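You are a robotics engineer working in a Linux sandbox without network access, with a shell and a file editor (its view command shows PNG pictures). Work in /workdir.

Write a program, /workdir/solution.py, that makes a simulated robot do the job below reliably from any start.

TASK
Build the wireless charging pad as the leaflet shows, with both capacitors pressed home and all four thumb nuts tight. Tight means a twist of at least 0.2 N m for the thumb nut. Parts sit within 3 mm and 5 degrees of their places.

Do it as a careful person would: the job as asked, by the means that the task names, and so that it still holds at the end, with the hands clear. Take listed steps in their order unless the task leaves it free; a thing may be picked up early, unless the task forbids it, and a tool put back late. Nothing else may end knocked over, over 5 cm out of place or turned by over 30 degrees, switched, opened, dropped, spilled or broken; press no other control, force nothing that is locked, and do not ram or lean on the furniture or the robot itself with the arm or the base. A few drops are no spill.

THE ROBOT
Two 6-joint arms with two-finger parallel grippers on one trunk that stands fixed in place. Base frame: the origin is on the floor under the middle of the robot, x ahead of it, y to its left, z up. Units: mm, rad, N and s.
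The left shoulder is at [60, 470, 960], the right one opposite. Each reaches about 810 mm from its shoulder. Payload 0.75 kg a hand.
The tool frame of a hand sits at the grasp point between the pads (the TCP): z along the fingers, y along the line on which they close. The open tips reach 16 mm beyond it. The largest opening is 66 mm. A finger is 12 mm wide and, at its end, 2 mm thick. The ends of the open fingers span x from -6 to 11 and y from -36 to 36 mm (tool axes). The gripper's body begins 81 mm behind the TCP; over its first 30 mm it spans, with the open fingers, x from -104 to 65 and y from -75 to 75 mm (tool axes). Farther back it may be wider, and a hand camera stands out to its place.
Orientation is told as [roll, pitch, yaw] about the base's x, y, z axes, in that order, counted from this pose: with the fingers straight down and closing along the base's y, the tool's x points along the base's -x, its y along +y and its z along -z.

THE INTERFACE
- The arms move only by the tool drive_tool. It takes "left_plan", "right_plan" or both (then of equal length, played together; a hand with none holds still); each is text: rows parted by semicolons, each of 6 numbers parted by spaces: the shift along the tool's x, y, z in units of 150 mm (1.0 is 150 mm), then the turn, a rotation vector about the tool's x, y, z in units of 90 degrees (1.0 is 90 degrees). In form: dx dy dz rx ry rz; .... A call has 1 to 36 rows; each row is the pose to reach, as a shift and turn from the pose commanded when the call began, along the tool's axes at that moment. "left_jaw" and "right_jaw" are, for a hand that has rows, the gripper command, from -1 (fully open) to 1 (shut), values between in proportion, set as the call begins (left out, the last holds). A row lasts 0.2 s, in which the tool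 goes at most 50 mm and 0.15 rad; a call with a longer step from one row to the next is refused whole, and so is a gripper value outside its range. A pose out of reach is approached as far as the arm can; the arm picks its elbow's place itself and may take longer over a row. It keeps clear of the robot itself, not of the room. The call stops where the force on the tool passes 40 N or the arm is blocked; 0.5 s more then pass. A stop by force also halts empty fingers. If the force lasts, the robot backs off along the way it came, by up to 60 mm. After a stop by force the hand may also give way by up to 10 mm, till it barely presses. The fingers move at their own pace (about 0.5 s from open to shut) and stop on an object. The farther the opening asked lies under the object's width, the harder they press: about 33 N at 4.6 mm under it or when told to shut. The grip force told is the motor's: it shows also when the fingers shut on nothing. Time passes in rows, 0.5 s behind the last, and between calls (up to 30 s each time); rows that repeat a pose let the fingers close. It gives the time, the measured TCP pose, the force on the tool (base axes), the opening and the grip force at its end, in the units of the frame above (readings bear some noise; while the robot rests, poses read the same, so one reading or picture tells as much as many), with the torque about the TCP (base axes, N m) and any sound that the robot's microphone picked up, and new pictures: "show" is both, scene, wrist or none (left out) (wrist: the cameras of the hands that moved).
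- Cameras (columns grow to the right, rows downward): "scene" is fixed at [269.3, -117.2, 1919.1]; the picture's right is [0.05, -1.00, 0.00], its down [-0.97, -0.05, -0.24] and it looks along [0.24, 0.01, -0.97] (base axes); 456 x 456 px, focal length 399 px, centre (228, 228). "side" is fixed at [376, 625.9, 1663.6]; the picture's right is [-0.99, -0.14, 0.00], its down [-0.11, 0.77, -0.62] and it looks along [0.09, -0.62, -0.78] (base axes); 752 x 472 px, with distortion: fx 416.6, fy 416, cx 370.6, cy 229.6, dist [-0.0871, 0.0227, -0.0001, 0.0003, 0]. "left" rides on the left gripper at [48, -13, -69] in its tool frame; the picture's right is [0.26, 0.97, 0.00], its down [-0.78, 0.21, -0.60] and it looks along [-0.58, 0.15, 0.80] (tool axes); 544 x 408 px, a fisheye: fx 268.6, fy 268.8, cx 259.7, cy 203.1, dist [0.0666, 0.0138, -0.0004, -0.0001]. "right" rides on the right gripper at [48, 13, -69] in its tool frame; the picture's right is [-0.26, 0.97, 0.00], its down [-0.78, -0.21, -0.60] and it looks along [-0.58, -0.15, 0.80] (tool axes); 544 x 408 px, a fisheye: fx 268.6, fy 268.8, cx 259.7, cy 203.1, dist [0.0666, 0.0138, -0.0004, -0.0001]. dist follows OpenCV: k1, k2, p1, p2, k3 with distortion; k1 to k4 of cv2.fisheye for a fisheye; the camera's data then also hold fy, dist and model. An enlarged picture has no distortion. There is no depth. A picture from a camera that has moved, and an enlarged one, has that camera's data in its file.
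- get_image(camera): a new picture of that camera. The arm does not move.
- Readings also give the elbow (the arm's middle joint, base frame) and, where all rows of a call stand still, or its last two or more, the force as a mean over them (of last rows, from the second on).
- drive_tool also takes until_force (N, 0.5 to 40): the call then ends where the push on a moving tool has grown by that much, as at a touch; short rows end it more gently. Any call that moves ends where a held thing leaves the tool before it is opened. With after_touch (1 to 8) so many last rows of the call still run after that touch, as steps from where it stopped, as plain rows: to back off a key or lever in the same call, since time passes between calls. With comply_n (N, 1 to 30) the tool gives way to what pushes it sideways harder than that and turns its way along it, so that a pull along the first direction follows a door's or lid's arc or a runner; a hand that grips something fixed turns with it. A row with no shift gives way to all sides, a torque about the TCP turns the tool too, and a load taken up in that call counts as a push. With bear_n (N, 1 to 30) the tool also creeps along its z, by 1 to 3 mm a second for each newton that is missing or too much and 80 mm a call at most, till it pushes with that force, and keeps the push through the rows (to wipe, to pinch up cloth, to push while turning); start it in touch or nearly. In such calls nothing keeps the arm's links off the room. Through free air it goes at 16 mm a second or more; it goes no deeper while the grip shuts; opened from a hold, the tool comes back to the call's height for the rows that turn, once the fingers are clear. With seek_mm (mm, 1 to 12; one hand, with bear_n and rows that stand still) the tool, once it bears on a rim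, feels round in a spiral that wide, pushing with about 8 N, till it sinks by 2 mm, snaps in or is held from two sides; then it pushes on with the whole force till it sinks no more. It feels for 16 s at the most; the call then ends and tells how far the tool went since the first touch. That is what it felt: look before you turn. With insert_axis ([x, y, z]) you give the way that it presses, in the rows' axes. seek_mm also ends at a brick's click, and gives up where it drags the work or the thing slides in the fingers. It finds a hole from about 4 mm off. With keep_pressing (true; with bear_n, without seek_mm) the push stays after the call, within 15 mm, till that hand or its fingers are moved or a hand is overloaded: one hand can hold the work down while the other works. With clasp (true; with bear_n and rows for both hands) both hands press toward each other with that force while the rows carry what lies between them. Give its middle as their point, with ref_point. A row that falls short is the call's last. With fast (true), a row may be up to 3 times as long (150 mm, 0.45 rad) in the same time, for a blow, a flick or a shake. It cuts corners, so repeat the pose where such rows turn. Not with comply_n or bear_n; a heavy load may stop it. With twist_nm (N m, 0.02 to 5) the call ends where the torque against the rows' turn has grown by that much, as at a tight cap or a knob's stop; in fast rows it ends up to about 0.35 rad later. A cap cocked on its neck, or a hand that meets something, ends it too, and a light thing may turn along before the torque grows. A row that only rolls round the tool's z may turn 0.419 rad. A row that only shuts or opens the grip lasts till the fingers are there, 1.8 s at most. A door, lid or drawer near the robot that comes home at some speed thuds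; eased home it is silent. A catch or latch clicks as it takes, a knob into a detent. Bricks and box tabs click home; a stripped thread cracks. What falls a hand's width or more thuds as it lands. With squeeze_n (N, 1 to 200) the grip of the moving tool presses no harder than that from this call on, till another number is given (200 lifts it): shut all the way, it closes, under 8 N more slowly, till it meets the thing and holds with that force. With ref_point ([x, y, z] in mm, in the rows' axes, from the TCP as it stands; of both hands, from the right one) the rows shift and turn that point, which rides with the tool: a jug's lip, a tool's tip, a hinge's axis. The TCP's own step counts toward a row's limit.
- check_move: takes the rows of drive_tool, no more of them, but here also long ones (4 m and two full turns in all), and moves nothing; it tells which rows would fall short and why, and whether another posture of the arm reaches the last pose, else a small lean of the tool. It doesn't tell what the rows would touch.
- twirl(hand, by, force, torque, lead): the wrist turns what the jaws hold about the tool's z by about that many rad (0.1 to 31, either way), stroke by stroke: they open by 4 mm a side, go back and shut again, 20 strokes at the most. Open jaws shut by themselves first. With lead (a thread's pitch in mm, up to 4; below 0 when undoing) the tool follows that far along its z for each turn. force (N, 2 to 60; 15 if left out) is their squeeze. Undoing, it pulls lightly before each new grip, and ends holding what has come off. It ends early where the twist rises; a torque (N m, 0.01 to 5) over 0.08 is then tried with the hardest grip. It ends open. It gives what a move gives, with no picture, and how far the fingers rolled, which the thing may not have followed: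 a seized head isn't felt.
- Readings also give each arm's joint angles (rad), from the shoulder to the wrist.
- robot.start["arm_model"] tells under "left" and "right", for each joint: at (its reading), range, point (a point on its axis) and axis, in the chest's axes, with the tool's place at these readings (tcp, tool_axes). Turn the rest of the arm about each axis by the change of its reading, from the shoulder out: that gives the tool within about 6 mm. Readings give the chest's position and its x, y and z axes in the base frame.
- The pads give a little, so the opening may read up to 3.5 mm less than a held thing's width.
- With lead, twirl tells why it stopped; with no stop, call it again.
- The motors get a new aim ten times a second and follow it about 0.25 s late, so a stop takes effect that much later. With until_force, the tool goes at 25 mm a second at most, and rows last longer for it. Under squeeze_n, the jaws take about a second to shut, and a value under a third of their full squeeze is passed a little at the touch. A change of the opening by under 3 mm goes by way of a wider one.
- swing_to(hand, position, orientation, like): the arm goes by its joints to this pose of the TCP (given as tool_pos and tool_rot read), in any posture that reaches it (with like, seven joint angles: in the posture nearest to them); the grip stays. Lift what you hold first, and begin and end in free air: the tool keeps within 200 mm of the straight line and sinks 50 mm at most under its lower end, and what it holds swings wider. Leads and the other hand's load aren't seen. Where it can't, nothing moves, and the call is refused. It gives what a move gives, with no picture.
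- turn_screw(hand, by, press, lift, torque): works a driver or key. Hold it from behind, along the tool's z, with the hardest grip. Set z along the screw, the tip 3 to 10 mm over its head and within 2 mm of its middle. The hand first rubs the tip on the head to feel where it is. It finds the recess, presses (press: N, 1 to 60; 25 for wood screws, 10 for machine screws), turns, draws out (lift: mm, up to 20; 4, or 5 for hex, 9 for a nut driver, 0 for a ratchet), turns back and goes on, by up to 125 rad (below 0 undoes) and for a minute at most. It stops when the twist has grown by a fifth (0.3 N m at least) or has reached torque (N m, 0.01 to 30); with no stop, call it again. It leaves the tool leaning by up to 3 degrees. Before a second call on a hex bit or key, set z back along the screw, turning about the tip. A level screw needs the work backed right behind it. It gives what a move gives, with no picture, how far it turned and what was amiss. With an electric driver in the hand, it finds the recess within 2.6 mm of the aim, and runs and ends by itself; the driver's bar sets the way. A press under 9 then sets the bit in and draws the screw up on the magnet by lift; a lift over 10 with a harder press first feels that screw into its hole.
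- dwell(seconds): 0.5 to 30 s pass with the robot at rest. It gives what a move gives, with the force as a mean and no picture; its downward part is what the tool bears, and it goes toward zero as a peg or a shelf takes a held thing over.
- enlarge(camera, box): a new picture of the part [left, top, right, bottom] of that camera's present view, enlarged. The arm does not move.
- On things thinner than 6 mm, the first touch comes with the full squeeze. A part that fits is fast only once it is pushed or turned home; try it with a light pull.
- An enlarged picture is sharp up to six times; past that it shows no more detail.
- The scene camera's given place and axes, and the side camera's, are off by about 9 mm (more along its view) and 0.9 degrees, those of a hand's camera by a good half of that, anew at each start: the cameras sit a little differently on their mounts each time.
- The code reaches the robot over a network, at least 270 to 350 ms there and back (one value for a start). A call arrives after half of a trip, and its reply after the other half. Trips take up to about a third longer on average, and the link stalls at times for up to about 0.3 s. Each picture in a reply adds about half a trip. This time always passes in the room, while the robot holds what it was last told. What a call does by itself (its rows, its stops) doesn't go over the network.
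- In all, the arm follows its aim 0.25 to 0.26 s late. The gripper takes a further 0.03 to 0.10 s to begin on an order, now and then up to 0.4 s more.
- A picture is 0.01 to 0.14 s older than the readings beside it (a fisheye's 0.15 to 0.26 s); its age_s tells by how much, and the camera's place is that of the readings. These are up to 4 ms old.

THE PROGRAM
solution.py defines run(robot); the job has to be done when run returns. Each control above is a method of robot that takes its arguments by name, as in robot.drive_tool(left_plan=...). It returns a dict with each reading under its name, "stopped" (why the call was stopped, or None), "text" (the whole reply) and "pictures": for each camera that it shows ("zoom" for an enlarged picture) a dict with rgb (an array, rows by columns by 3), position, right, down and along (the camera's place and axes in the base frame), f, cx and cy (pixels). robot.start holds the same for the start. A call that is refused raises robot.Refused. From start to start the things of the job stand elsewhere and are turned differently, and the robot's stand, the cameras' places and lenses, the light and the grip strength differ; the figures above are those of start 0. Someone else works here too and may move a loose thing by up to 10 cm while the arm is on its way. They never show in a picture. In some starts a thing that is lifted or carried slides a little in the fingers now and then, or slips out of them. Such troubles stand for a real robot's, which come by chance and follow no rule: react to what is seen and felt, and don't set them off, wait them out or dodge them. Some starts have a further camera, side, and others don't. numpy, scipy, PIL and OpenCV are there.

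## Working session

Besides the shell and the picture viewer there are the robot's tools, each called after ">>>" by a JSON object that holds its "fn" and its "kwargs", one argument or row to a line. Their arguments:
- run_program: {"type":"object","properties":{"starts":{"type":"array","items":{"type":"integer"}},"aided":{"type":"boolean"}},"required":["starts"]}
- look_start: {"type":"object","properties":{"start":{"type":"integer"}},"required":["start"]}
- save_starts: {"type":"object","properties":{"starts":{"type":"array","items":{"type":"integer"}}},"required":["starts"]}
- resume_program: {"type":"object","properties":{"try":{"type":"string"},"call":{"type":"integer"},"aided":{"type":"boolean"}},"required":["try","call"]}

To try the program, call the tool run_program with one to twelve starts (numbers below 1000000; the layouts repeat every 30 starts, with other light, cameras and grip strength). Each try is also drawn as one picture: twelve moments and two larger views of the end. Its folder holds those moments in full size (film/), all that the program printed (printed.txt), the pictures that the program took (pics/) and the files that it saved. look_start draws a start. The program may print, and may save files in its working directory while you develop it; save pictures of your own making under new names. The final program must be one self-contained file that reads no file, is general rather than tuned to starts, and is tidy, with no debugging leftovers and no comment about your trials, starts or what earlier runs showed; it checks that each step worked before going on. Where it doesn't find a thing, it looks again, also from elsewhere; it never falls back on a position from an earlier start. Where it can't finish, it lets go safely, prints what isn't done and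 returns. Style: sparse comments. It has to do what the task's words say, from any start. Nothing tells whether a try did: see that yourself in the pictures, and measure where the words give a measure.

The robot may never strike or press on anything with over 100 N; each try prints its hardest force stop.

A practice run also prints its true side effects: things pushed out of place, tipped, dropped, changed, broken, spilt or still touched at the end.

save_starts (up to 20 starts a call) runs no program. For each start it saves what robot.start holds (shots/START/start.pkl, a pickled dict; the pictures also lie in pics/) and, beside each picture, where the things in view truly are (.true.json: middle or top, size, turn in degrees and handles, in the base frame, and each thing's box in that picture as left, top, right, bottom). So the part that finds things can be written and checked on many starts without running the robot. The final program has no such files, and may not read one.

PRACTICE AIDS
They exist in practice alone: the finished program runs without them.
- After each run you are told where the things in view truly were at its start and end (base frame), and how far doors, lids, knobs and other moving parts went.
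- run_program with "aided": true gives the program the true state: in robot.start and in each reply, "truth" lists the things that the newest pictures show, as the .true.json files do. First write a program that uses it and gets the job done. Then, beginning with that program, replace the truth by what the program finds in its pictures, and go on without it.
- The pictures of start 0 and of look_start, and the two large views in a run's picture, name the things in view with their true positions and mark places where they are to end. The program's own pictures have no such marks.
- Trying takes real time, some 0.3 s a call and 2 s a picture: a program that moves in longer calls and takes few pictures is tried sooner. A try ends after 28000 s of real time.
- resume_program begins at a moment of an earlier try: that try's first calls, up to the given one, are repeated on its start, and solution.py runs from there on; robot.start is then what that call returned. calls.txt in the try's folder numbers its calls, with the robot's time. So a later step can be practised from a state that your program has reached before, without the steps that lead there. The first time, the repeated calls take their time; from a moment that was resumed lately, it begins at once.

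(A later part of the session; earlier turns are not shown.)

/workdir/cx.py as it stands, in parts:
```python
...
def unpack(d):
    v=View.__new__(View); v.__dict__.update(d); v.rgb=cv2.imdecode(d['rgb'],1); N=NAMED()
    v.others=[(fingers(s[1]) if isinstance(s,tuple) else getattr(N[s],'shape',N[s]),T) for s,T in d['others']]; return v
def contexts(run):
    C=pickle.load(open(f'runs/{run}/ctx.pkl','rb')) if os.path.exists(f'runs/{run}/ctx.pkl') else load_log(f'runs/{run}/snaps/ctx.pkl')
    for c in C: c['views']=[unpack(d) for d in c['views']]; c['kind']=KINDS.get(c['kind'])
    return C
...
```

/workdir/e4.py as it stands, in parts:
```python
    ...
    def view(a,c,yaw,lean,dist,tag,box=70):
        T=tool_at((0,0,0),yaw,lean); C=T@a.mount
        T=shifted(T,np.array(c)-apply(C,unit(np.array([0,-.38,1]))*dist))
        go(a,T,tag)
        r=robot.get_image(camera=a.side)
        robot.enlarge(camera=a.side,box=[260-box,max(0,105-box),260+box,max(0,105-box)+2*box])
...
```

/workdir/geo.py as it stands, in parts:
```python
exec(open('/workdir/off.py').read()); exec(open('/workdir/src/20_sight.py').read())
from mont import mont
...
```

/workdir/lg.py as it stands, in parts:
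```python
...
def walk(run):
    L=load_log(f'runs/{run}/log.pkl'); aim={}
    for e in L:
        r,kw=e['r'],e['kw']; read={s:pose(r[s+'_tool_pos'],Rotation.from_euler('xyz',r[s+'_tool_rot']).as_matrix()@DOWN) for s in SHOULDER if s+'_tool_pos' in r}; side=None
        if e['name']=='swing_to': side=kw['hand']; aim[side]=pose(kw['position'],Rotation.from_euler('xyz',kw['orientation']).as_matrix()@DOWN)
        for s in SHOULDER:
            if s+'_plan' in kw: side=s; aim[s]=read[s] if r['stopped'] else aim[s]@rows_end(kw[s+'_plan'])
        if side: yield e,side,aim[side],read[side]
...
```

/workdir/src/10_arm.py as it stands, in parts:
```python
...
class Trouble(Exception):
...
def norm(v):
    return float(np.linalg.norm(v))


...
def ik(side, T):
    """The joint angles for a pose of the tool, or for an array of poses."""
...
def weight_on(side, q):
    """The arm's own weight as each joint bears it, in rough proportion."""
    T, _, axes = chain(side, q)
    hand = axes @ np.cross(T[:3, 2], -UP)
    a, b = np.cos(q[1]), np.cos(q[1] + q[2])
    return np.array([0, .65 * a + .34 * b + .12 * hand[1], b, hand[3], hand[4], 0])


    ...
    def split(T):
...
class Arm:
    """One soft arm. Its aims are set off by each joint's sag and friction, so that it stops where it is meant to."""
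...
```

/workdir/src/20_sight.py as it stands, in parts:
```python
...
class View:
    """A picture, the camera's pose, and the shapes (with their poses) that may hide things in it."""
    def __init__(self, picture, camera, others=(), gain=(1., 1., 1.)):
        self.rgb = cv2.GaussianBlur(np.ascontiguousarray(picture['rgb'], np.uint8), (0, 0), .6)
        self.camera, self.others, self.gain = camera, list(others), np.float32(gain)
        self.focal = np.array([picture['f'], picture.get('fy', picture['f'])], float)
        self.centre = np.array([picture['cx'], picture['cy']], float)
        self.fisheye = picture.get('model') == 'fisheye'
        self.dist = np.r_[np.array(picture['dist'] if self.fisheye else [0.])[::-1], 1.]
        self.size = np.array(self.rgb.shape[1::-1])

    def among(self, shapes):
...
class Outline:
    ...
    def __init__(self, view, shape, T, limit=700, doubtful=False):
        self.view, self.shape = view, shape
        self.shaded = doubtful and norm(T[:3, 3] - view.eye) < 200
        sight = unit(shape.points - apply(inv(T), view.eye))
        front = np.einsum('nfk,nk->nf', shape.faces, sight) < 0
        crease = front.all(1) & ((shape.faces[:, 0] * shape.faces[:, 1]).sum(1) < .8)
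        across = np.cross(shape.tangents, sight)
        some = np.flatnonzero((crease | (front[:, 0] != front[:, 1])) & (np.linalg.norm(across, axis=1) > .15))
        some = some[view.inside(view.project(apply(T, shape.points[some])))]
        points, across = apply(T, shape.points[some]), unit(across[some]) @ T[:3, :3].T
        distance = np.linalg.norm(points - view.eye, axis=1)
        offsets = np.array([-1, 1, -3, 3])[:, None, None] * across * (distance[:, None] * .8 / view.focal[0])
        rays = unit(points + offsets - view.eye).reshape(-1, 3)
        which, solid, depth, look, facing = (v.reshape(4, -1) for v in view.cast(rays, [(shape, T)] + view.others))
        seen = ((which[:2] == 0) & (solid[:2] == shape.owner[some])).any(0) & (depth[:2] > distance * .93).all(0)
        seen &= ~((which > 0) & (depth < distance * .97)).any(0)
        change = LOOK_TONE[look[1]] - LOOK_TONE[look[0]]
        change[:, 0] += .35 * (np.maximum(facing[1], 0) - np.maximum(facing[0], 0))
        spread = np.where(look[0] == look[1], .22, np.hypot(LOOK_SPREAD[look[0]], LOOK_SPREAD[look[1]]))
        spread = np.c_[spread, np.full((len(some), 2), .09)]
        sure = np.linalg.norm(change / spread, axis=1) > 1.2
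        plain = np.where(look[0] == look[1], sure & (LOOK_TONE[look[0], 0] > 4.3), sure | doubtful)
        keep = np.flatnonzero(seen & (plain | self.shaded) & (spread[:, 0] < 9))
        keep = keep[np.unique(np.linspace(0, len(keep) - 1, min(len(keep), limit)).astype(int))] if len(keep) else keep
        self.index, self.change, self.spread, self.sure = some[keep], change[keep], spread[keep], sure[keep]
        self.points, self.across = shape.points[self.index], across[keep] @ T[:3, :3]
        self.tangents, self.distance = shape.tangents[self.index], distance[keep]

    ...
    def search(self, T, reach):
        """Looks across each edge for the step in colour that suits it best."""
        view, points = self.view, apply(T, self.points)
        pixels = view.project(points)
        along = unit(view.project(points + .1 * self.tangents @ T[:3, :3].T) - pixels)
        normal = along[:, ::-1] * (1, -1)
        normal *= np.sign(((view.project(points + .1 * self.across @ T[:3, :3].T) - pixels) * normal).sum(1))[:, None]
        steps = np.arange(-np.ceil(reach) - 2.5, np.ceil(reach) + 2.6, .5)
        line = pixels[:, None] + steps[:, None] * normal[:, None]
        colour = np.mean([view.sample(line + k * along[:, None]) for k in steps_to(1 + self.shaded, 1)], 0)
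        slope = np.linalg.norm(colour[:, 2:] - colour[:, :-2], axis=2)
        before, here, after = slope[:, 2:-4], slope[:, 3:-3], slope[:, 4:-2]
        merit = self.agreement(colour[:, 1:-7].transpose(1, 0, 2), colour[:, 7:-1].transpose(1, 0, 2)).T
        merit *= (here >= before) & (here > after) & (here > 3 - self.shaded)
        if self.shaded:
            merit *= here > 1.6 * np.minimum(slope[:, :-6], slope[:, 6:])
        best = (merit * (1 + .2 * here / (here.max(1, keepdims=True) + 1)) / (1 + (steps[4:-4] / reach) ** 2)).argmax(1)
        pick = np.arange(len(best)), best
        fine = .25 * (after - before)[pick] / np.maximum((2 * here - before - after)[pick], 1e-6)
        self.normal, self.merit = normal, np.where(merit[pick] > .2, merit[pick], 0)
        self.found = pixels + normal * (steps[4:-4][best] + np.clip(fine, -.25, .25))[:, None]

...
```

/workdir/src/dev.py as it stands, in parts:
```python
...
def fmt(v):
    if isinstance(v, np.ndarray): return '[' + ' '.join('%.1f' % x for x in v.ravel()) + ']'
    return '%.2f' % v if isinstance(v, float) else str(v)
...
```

View /workdir/v/a.png

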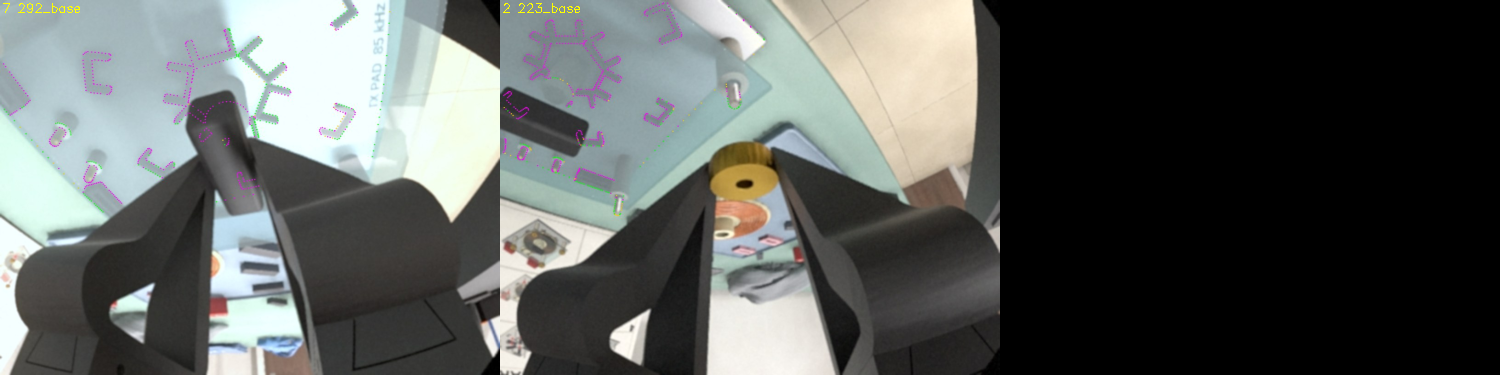

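```bash
cd /workdir; cat > j1.py <<'EOF'
exec(open('lg.py').read().split("if __name__")[0])
import re
for run in sys.argv[1:]:
    r,s=run.split('_'); d=f'{int(r):03d}_start{s}'; H={int(l.split()[0]):l for l in open(f'runs/{d}/out.txt') if ' home ' in l}; rows=[]
    for e,side,aim,read in walk(d):
        if e['n'] in H:
            q=ik(side,read); el=int(H[e['n']].split()[4]); dq=(ik(side,aim)-q+Arm.SAG*weight_on(side,q))*1000
            rows.append((e['n'],side=='left',el,q[2],q[3],q[4],*dq,e['kw'][side+'_plan'].count(';')+1))
    R=np.array(rows)
    if len(sys.argv)==2:
        for x in R[(R[:,0]>=107)&(R[:,0]<150)]: print(fmt(x))
    for el in (1,-1):
        m=R[:,2]==el
        if m.any(): print(run,el,m.sum(),'median',np.median(R[m,6:12],0),'mad',1.5*np.median(np.abs(R[m,6:12]-np.median(R[m,6:12],0)),0))
EOF
python3 j1.py 20_0; python3 j1.py 20_2 20_7 20_19
```

```text
[108.0 0.0 1.0 1.1 -0.0 0.8 2.3 15.3 3.3 -1.8 3.5 3.7 12.0]
[109.0 0.0 1.0 1.1 -0.0 0.8 5.2 14.0 7.0 -2.2 0.2 5.0 16.0]
[114.0 0.0 1.0 0.8 -0.0 1.0 3.9 6.9 4.6 -1.2 1.2 3.8 13.0]
[115.0 0.0 1.0 0.8 -0.0 1.0 3.3 9.4 -1.8 3.3 7.0 -2.7 17.0]
[116.0 0.0 1.0 0.8 -0.0 1.1 4.4 6.0 6.0 0.6 3.4 2.4 17.0]
[119.0 0.0 1.0 0.8 -0.0 1.1 3.9 6.5 9.5 0.5 2.1 -0.0 14.0]
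[120.0 0.0 1.0 0.8 -0.0 1.1 6.2 4.1 2.8 -1.1 3.0 8.7 16.0]
[121.0 0.0 1.0 0.8 -0.0 1.1 3.3 4.1 9.1 -0.6 -0.4 4.5 17.0]
[124.0 0.0 1.0 0.8 -0.0 1.1 4.1 7.2 1.8 0.6 3.0 2.8 14.0]
[125.0 0.0 1.0 0.8 -0.0 1.1 5.9 6.1 1.2 -1.4 3.2 5.5 17.0]
[128.0 0.0 1.0 0.8 -0.0 1.1 6.4 3.2 18.1 -2.6 -8.7 4.8 14.0]
[129.0 0.0 1.0 0.8 -0.0 1.1 2.5 9.7 17.0 2.5 -7.3 -1.1 16.0]
[130.0 0.0 1.0 0.8 -0.0 1.1 3.9 3.1 8.7 2.6 0.8 0.2 16.0]
[133.0 0.0 1.0 0.8 -0.0 1.1 5.6 6.1 17.0 -2.1 -8.2 1.1 14.0]
[136.0 0.0 1.0 0.8 -0.0 1.1 4.5 5.7 7.0 -0.1 5.7 1.4 13.0]
[139.0 0.0 1.0 0.8 -0.0 1.1 4.2 3.2 4.5 -2.8 3.5 5.0 14.0]
[140.0 0.0 1.0 0.8 -0.0 1.1 6.3 8.4 10.5 -2.7 -0.6 1.9 17.0]
[141.0 0.0 1.0 0.8 -0.0 1.1 6.0 7.7 7.2 -5.0 -2.3 7.0 16.0]
[144.0 0.0 1.0 0.8 -0.0 1.1 6.3 2.6 11.2 -3.8 -4.2 4.9 13.0]
[148.0 0.0 1.0 1.4 -0.0 0.7 6.1 14.6 2.0 -2.6 6.1 3.6 13.0]
20_0 1 150 median [ 4.54  6.98  8.66 -0.02  0.83  2.66] mad [1.6  3.77 4.68 3.06 4.37 3.28]
20_2 1 62 median [ 4.16 12.63 10.09  0.48 -2.54  2.34] mad [2.2  1.73 2.74 2.79 2.57 3.55]
20_7 1 91 median [ 4.74 12.15  6.35  0.41  1.02  2.09] mad [1.58 4.15 5.58 3.86 4.77 4.85]
20_19 1 10 median [ 4.86 12.95  6.94 -0.53 -1.36  2.78] mad [0.95 2.7  2.78 2.69 2.79 4.32]
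```

```bash
cd /workdir; python3 - <<'EOF'
s=open('src/20_sight.py').read()
s=s.replace("self.shaded = doubtful and norm(T[:3, 3] - view.eye) < 200","self.shaded = view.veiled or doubtful and norm(T[:3, 3] - view.eye) < 200")
s=s.replace("        self.size = np.array(self.rgb.shape[1::-1])\n","        self.size, self.veiled = np.array(self.rgb.shape[1::-1]), False\n")
s=s.replace("""            merit *= here > 1.6 * np.minimum(slope[:, :-6], slope[:, 6:])
""","""            merit *= here > 1.5 * ndimage.minimum_filter1d(slope, 13, mode='nearest')[:, 3:-3]
""")
open('src/20_sight.py','w').write(s)
s=open('cx.py').read()
s=s.replace("v=View.__new__(View);","v=View.__new__(View); v.veiled=False;")
s=s.replace("def contexts(run):","def contexts(run,*names):").replace("    for c in C: c['views']","    C=[c for c in C if not names or c['name'] in names]\n    for c in C: c['run']=run; c['views']")
open('cx.py','w').write(s)
EOF
cat > t3.py <<'EOF'
import glob,re,numpy as np,sys
np.set_printoptions(precision=2,suppress=True,linewidth=200)
for f in sorted(glob.glob(f'runs/{sys.argv[1]}_*/out.txt')):
    kind=None; first={}; big=[]; IN={}
    for l in open(f):
        w=l.split()
        if w[2]=='carry': kind=w[3]
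        if w[2]=='shut': fresh=True
        if w[2] in('held','in'):
            v=np.array(l.split('[')[1].split(']')[0].split(),float)
            if w[2]=='in': IN.setdefault(kind,[]).append(v); continue
            if fresh: first.setdefault(kind,[]).append(v)
            elif np.linalg.norm(v[:3])>1.5 or abs(v[4])>2.5: big.append((w[0],kind,w[3],v[[0,2,4]].tolist()))
            fresh=False
    print(f[5:-8],*['%s n%d m%s s%s'%(k,len(v),np.median(v,0)[[0,2,4]],np.std(v,0)[[0,2,4]]) for k,v in first.items()]); print('   big',big[:6]); 
    for k,v in IN.items(): print('   in',k,np.array(v)[:,:5].round(1).tolist()[:4])
EOF
python3 t3.py 020
```

```text
020_start0 thumb n1 m[ 0.4 -1.1 -0.1] s[0. 0. 0.] spacer n11 m[ 0.  -0.8 -0.6] s[0.25 0.34 0.21] ferrite n1 m[-0.7 -0.5 -0.1] s[0. 0. 0.]
   big []
   in spacer [[-0.3, 0.5, 0.2, -0.0, -0.2], [-0.6, -0.4, 0.8, 0.1, -0.2]]
020_start19 thumb n1 m[-0.2 -0.8 -0.4] s[0. 0. 0.] spacer n2 m[-0.05 -1.3  -0.25] s[0.15 0.3  0.05] ferrite n2 m[-0.5 -0.7 -0.2] s[0.6 0.1 1.2]
   big []
020_start2 thumb n20 m[ 0.8 -2.  -0.3] s[0.41 0.53 0.18] spacer n5 m[ 0.4 -0.3 -0.1] s[0.43 0.62 0.19] cover n1 m[-0.1 -0.1  0.5] s[0. 0. 0.]
   big []
   in spacer [[-0.8, -0.1, 0.9, 0.0, -0.3], [0.5, 0.4, 0.8, 0.0, -0.3], [-0.1, 0.2, 0.1, -0.1, -0.5], [-0.2, 0.3, 0.2, 0.5, -0.5]]
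   in cover [[0.6, 1.7, -0.0, -0.3, 0.2]]
   in thumb [[-0.5, 0.7, 6.6, -0.3, -0.1], [-0.4, -0.4, 6.6, -0.1, -0.2]]
020_start3
   big []
020_start4 ferrite n12 m[-0.3  0.3 -0.9] s[0.29 0.45 0.87]
   big [('159', 'ferrite', '0.82', [-0.4, 1.7, -1.5]), ('284', 'ferrite', '0.75', [-0.4, 1.0, -3.8]), ('387', 'ferrite', '0.79', [0.1, 0.8, 5.9]), ('391', 'ferrite', '0.84', [-0.4, 1.4, -6.9])]
   in ferrite [[-0.3, 0.4, -0.3, -0.3, -0.1], [0.4, -0.3, -0.0, 0.6, 0.2], [1.8, 1.3, 1.6, 0.7, -1.2], [0.2, -0.0, -0.4, -0.4, 0.9]]
020_start7 thumb n1 m[ 0.6 -1.6 -0.1] s[0. 0. 0.] spacer n6 m[ 0.05 -1.1  -0.45] s[0.31 0.64 0.29] cover n9 m[-0.4 -0.4  0. ] s[0.15 0.33 0.08]
   big [('292', 'cover', '0.58', [-0.4, 1.4, 0.2]), ('382', 'cover', '0.57', [-0.4, 1.5, 0.3])]
   in spacer [[0.0, -0.3, 0.5, -0.7, -0.1], [-0.4, -0.2, 0.6, -0.0, 0.0], [-0.7, 0.9, 0.6, 0.1, -0.0], [-0.4, -0.2, 0.9, 0.3, -0.6]]
```

```bash
cd /workdir; ls; wc -l src/*.py; cat build.sh; cat src/10_arm.py
```

```text
__pycache__
build.sh
c1.py
c2.py
c3.py
c4.py
cx.py
d1.py
d2.py
d3.py
e1.py
e10.py
e11.py
e2.py
e3.py
e4.py
e5.py
e6.py
e7.py
e8.py
e9.py
f1.py
f2.py
f3.py
g1.py
g2.py
g3.py
geo.py
h1.py
j1.py
kin.py
lg.py
m1.py
mont.py
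o.sh
off.py
old
p0.py
p1.py
p2.py
p3.py
pics
pl.py
q1.py
q2.py
q3.py
q4.py
rp.py
runs
s1.py
s2.py
s3.py
s4.py
shots
sn.py
solution.py
src
start0
t.py
t1.py
t2.py
t3.py
v
x11.py
x7.py
xlib.py
   361 src/10_arm.py
   291 src/20_sight.py
   140 src/30_parts.py
    62 src/35_relief.py
    87 src/40_find.py
   241 src/45_detect.py
   148 src/50_plan.py
   112 src/55_bench.py
   217 src/60_job.py
   372 src/70_work.py
    94 src/dev.py
  2125 total
#!/bin/bash
# dev build: build.sh ['extra python line' | file ...]
cd /workdir; cat src/[1-9]*.py src/dev.py > solution.py
for x in "$@"; do if [ -f "$x" ]; then cat "$x"; else echo "$x"; fi >> solution.py; done
python3 -m py_compile solution.py
"""Builds the wireless charging pad. Units: mm, rad, N."""
import copy
import itertools

import cv2
import numpy as np
from scipy import ndimage
from scipy.optimize import least_squares, linear_sum_assignment
from scipy.spatial.transform import Rotation

PI = np.pi
DEG = PI / 180
UP = np.array([0., 0., 1.])
BENCH = 740.


class Trouble(Exception):
    """A step did not work out."""


# ---------------------------------------------------------------- rigid motions

def rot_x(a):
    c, s = np.cos(a), np.sin(a)
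    return np.array([[1, 0, 0], [0, c, -s], [0, s, c]])


def rot_y(a):
    c, s = np.cos(a), np.sin(a)
    return np.array([[c, 0, s], [0, 1, 0], [-s, 0, c]])


def rot_z(a):
    c, s = np.cos(a), np.sin(a)
    return np.array([[c, -s, 0], [s, c, 0], [0, 0, 1]])


def rot_exp(v):
    return cv2.Rodrigues(np.array(v, float))[0]


def rot_log(R):
    v = np.array([R[2, 1] - R[1, 2], R[0, 2] - R[2, 0], R[1, 0] - R[0, 1]]) / 2
    sine, cosine = norm(v), (R[0, 0] + R[1, 1] + R[2, 2] - 1) / 2
    if cosine < -.9:
        return Rotation.from_matrix(R[:3, :3]).as_rotvec()
    return v * (np.arctan2(sine, cosine) / sine if sine > 1e-9 else 1)


def pose(p=(0, 0, 0), R=None):
    T = np.eye(4)
    T[:3, 3] = p
    if R is not None:
        T[:3, :3] = R
    return T


def flat(x, y, z, yaw=0.):
    return pose((x, y, z), rot_z(yaw))


def inv(T):
    return pose(-T[:3, :3].T @ T[:3, 3], T[:3, :3].T)


def apply(T, P):
    return np.asarray(P, float) @ T[:3, :3].T + T[:3, 3]


def shifted(T, d):
    return pose(T[:3, 3] + d, T[:3, :3])


def raised(T, dz):
    return shifted(T, UP * dz)


def nudged(T, step):
    return pose(T[:3, 3] + step[:3], rot_exp(step[3:]) @ T[:3, :3])


def difference(T, start):
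    return np.r_[T[:3, 3] - start[:3, 3], rot_log(T @ inv(start))]


def mean_pose(poses):
    return nudged(poses[0], np.mean([difference(T, poses[0]) for T in poses], 0))


def yaw_of(T):
    return np.arctan2(T[1, 0], T[0, 0])


def tilt_of(T):
    return np.arccos(np.clip(T[2, 2], -1, 1))


def wrap(a, period=2 * PI):
    return (a + period / 2) % period - period / 2


def norm(v):
    return float(np.linalg.norm(v))


def unit(v):
    return v / np.maximum(np.linalg.norm(v, axis=-1, keepdims=True), 1e-9)


def span(low, high, spacing):
    return np.linspace(low, high, int(np.ceil((high - low) / spacing)) + 1)


def gap(A, B):
    return norm(A[:2, 3] - B[:2, 3])


def alike(A, B, shift, turn):
    miss = difference(A, B)
    return norm(miss[:3]) < shift and norm(miss[3:]) < turn


def about(point, R):
    return pose(point - R @ point, R)


# ---------------------------------------------------------------- arm kinematics

SHOULDER = {'left': np.array([60., 470., 960.]), 'right': np.array([60., -470., 960.])}
UPPER, FORE, HAND = 305.85, 300., 199.7
DOWN = np.diag([-1., 1., -1.])
FLANGE = np.array([[0., 0., 1.], [0., 1., 0.], [-1., 0., 0.]])
STIFFNESS = np.array([65., 200., 120., 30., 32., 7.]) * 1000


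def chain(side, q):
    """The tool's pose, and a point on each joint's axis with that axis."""
    A0 = rot_z(q[0])
    A1 = A0 @ rot_y(q[1])
    A2 = A1 @ rot_y(q[2])
    A3 = A2 @ rot_x(q[3])
    A4 = A3 @ rot_y(q[4])
    s = SHOULDER[side]
    e = s + UPPER * A1[:, 0]
    w = e + FORE * A2[:, 0]
    T = pose(w + HAND * A4[:, 0], A4 @ rot_x(q[5]) @ FLANGE)
    return T, np.array([s, s, e, w, w, w]), np.array([UP, A0[:, 1], A0[:, 1], A2[:, 0], A3[:, 1], A4[:, 0]])


def fk(side, q):
    return chain(side, q)[0]


def jacobian(side, q):
    T, points, axes = chain(side, q)
    return np.vstack([np.cross(axes, T[:3, 3] - points).T, axes.T])


def ik(side, T):
    """The joint angles for a pose of the tool, or for an array of poses."""
    x, y, z = np.moveaxis(T[..., :3, 3] - HAND * T[..., :3, 2] - SHOULDER[side], -1, 0)
    bend = np.arccos(np.clip((x * x + y * y + z * z - UPPER ** 2 - FORE ** 2) / (2 * UPPER * FORE), -1, 1))
    waist = np.arctan2(y, x)
    lift = -np.arctan2(z, np.hypot(x, y)) - np.arctan2(FORE * np.sin(bend), UPPER + FORE * np.cos(bend))
    cw, sw, cp, sp = np.cos(waist), np.sin(waist), np.cos(lift + bend), np.sin(lift + bend)
    forearm = np.stack([cw * cp, sw * cp, -sp, -sw, cw, 0 * cw, cw * sp, sw * sp, cp], -1).reshape(np.shape(x) + (3, 3))
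    M = forearm @ T[..., :3, :3] @ FLANGE.T
    return np.stack([waist, lift, bend, np.arctan2(M[..., 1, 0], -M[..., 2, 0]),
                     np.arccos(np.clip(M[..., 0, 0], -1, 1)), np.arctan2(M[..., 0, 1], M[..., 0, 2])], -1)


def tool_at(p, yaw=0., lean=0., cant=0.):
    """Fingers down, turned by yaw; lean swings the tips away from the camera's side, cant along the jaws."""
    return pose(p, rot_z(yaw) @ rot_y(-lean) @ rot_x(cant) @ DOWN)


def weight_on(side, q):
    """The arm's own weight as each joint bears it, in rough proportion."""
    T, _, axes = chain(side, q)
    hand = axes @ np.cross(T[:3, 2], -UP)
    a, b = np.cos(q[1]), np.cos(q[1] + q[2])
    return np.array([0, .65 * a + .34 * b + .12 * hand[1], b, hand[3], hand[4], 0])


def between(side, A, B):
    """A straight way from A to B on which the wrist rolls within its range."""
    def split(T):
        q = ik(side, T)
        M = rot_z(-q[0]) @ T[:3, :3] @ DOWN
        axis = np.cross(UP, M[:, 2])
        swing = unit(axis) * tilt_of(M)
        roll = yaw_of(rot_exp(-swing) @ M)
        roll += 2 * PI * np.round((-q[5] - roll) / (2 * PI))
        return np.r_[T[:3, 3], swing, q[0], roll]

    a, b = split(A), split(B)

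    def at(t):
        v = a + (b - a) * t
        return pose(v[:3], rot_z(v[6]) @ rot_exp(v[3:6]) @ rot_z(v[7]) @ DOWN)

    turn = np.hypot(abs(b[6] + b[7] - a[6] - a[7]), norm(b[3:6] - a[3:6]) + abs(b[6] - a[6]) * max(norm(a[3:6]), norm(b[3:6])))
    return at, norm(b[:3] - a[:3]), turn


def way(side, A, B, step):
    """The poses of the rows from A to B; the last rows are short."""
    at, length, turn = between(side, A, B)
    steps, last = [], 2.5
    while sum(steps) < max(length, turn * step / .125, 1e-6):
        steps.append(min(last, step))
        last *= 2.2
    if len(steps) > 4:
        steps.append(steps[-1] / 3)
    return [at(t) for t in np.cumsum(steps[::-1]) / sum(steps)]


def within_reach(side, T):
    wrist = T[:3, 3] - HAND * T[:3, 2] - SHOULDER[side]
    return shifted(T, -unit(wrist) * max(norm(wrist) - 594, 0))


class Arm:
    """One soft arm. Its aims are set off by each joint's sag and friction, so that it stops where it is meant to."""

    SAG = np.array([0, 26., 11.9, 7.3, 7.3, 0]) / 1000
    PLAY = np.array([4.2, 13., 8.5, 2.4, 2., 4.8]) / 1000
    STILL = np.array([.5, .6, .8, 1.2, 1.5, 2.]) / 1000
    RUN_UP = np.array([(6, -6, 22), (3, -3, 22), (0, 0, 22), (0, 0, 17.5), (0, 0, 13), (0, 0, 8.5), (0, 0, 4), (0, 0, 0)])

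    def __init__(self, robot, side):
        self.robot, self.side = robot, side
        self.offset, self.root = np.zeros(6), np.eye(4)
        self.bias = np.zeros(6)
        self.load, self.gain, self.mounts = 0., np.ones(3), []
        self.note(robot.start)
        self.mount = self.told_mount
        self.aim, self.synced, self.parked = self.read.copy(), False, False

    def note(self, reply):
        side = self.side
        self.reply = reply
        turn = Rotation.from_euler('xyz', reply[side + '_tool_rot']).as_matrix()
        self.read = pose(reply[side + '_tool_pos'], turn @ DOWN)
        self.width = float(reply[side + '_gripper_width'])
        self.picture = (reply.get('pictures') or {}).get(side)
        if self.picture is not None:
            if len(self.mounts) < 10:
                self.mounts.append(inv(self.read) @ camera_pose(self.picture))
                self.told_mount = mean_pose(self.mounts)
            self.read = camera_pose(self.picture) @ inv(self.told_mount)
        self.q = ik(side, self.read)

    @property
    def tool(self):
        return self.root @ fk(self.side, self.q + self.offset)

    def joints_for(self, T):
        return ik(self.side, inv(self.root) @ T) - self.offset

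    def give(self, q, force):
        return jacobian(self.side, q)[:3].T @ force / STIFFNESS

    def aim_for(self, q, sense=0., push=0.):
        sag = self.SAG * weight_on(self.side, q) + self.give(q, -UP * self.load - push)
        return fk(self.side, q - sag + sense * self.PLAY)

    def senses(self, joints):
        """The way that each joint last went, row by row."""
        sense, turned = np.zeros(6), self.q
        for q in joints:
            moved = np.abs(q - turned) > self.STILL
            sense, turned = np.where(moved, np.sign(q - turned), sense), np.where(moved, q, turned)
            yield sense

    def aims_along(self, poses, push=0.):
        joints = self.joints_for(np.array(poses))
        return [self.aim_for(q, sense, push) for q, sense in zip(joints, self.senses(joints))]

    def rows_for(self, aims):
        rows = []
        for T in aims:
            D = inv(self.aim) @ T
            rows.append(' '.join('%.6f' % v for v in np.r_[D[:3, 3] / 150, rot_log(D) / (PI / 2)]))
        return '; '.join(rows)

    def sync(self):
        """Makes the commanded pose a known one. Needs free air."""
        T = self.aim_for(self.q)
        turn = Rotation.from_matrix(T[:3, :3] @ DOWN).as_euler('xyz')
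        self.note(self.robot.swing_to(hand=self.side, position=T[:3, 3].tolist(), orientation=turn.tolist()))
        self.aim, self.synced = T, True

    def drive(self, aims, jaw=None, look=False, **options):
        aims, self.parked = close_steps(self.aim, aims + aims[-1:] * (1 + look)), False
        for k in range(0, len(aims), 36):
            rows = aims[k:k + 36]
            call = {self.side + '_plan': self.rows_for(rows), **options}
            if jaw is not None:
                call[self.side + '_jaw'] = float(np.clip(1 - jaw / 33, -1, 1))
            if look and k + 36 >= len(aims):
                call['show'] = 'wrist'
            self.note(self.robot.drive_tool(**call))
            self.aim = rows[-1]
            if self.reply['stopped']:
                self.aim, self.synced = self.read.copy(), False
                raise Trouble('the %s arm was stopped: %s' % (self.side, self.reply['stopped']))

    def follow(self, poses, push=0., **options):
        self.drive(self.aims_along(poses, push), **options)

    def move(self, goal, step=30., **options):
        self.follow(way(self.side, self.tool, goal, step), **options)

    def rise(self, height, **options):
        self.move(within_reach(self.side, raised(self.tool, height)), 15., **options)

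    def home_in(self, goal, onward, **options):
        """Comes down on the goal by a fixed run-up, which leaves the joints set to sink so far onward,
        and learns by how much that misses."""
        low, high = (self.joints_for(raised(goal, z)) for z in (-onward, 17 - onward / 5))
        elbow, axes = 1 if low[2] > high[2] else -1, rot_z(low[0])
        run_up, axes = self.RUN_UP * (elbow, 1, 1) @ axes.T, np.kron(np.eye(2), axes)
        top = shifted(goal, run_up[0])
        clear = raised(self.tool, np.clip(top[2, 3] - self.tool[2, 3], 0, 40))
        lead_in = way(self.side, self.tool, clear, 10.) + way(self.side, clear, top, 10.)
        joints = self.joints_for(np.array(lead_in + [shifted(goal, d) for d in run_up]))
        *_, sense = self.senses(joints)
        end = nudged(self.aim_for(joints[-1], np.r_[1, 1, elbow, sense[3:]]), axes @ self.bias)
        self.drive(self.aims_along(lead_in) + [shifted(end, d) for d in run_up], **options)
        miss = axes.T @ difference(goal, self.tool)
        self.bias += .45 * np.clip(miss, -3, 3) * (1, 1, 1, 0, 0, 1)
        log('home', self.side[0], elbow, miss * K, 'bias', self.bias * K, 'q2 %.2f' % self.q[2])

    def sink(self, depth, **options):
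        self.drive([raised(self.aim, -z) for z in span(0, depth, 4.5)[1:]], **options)

    def push_harder(self, force):
        self.drive([fk(self.side, ik(self.side, self.aim) + self.give(self.q, force))] * 2)

    def relax(self):
        self.drive([self.aim_for(self.q)])

    def set_jaws(self, opening, **options):
        self.drive([self.aim] * 3, jaw=opening, **options)


def close_steps(start, aims):
    """Splits rows that are longer than a row may be."""
    out = []
    for T in aims:
        d, w = T[:3, 3] - start[:3, 3], rot_log(T @ inv(start))
        n = int(max(norm(d) / 49, norm(w) / .147)) + 1
        out += [pose(start[:3, 3] + d * k / n, rot_exp(w * k / n) @ start[:3, :3]) for k in range(1, n)] + [T]
        start = T
    return out


def camera_pose(picture):
    axes = np.array([picture['right'], picture['down'], picture['along']], float).T
    return pose(picture['position'], Rotation.from_matrix(axes).as_matrix())
```

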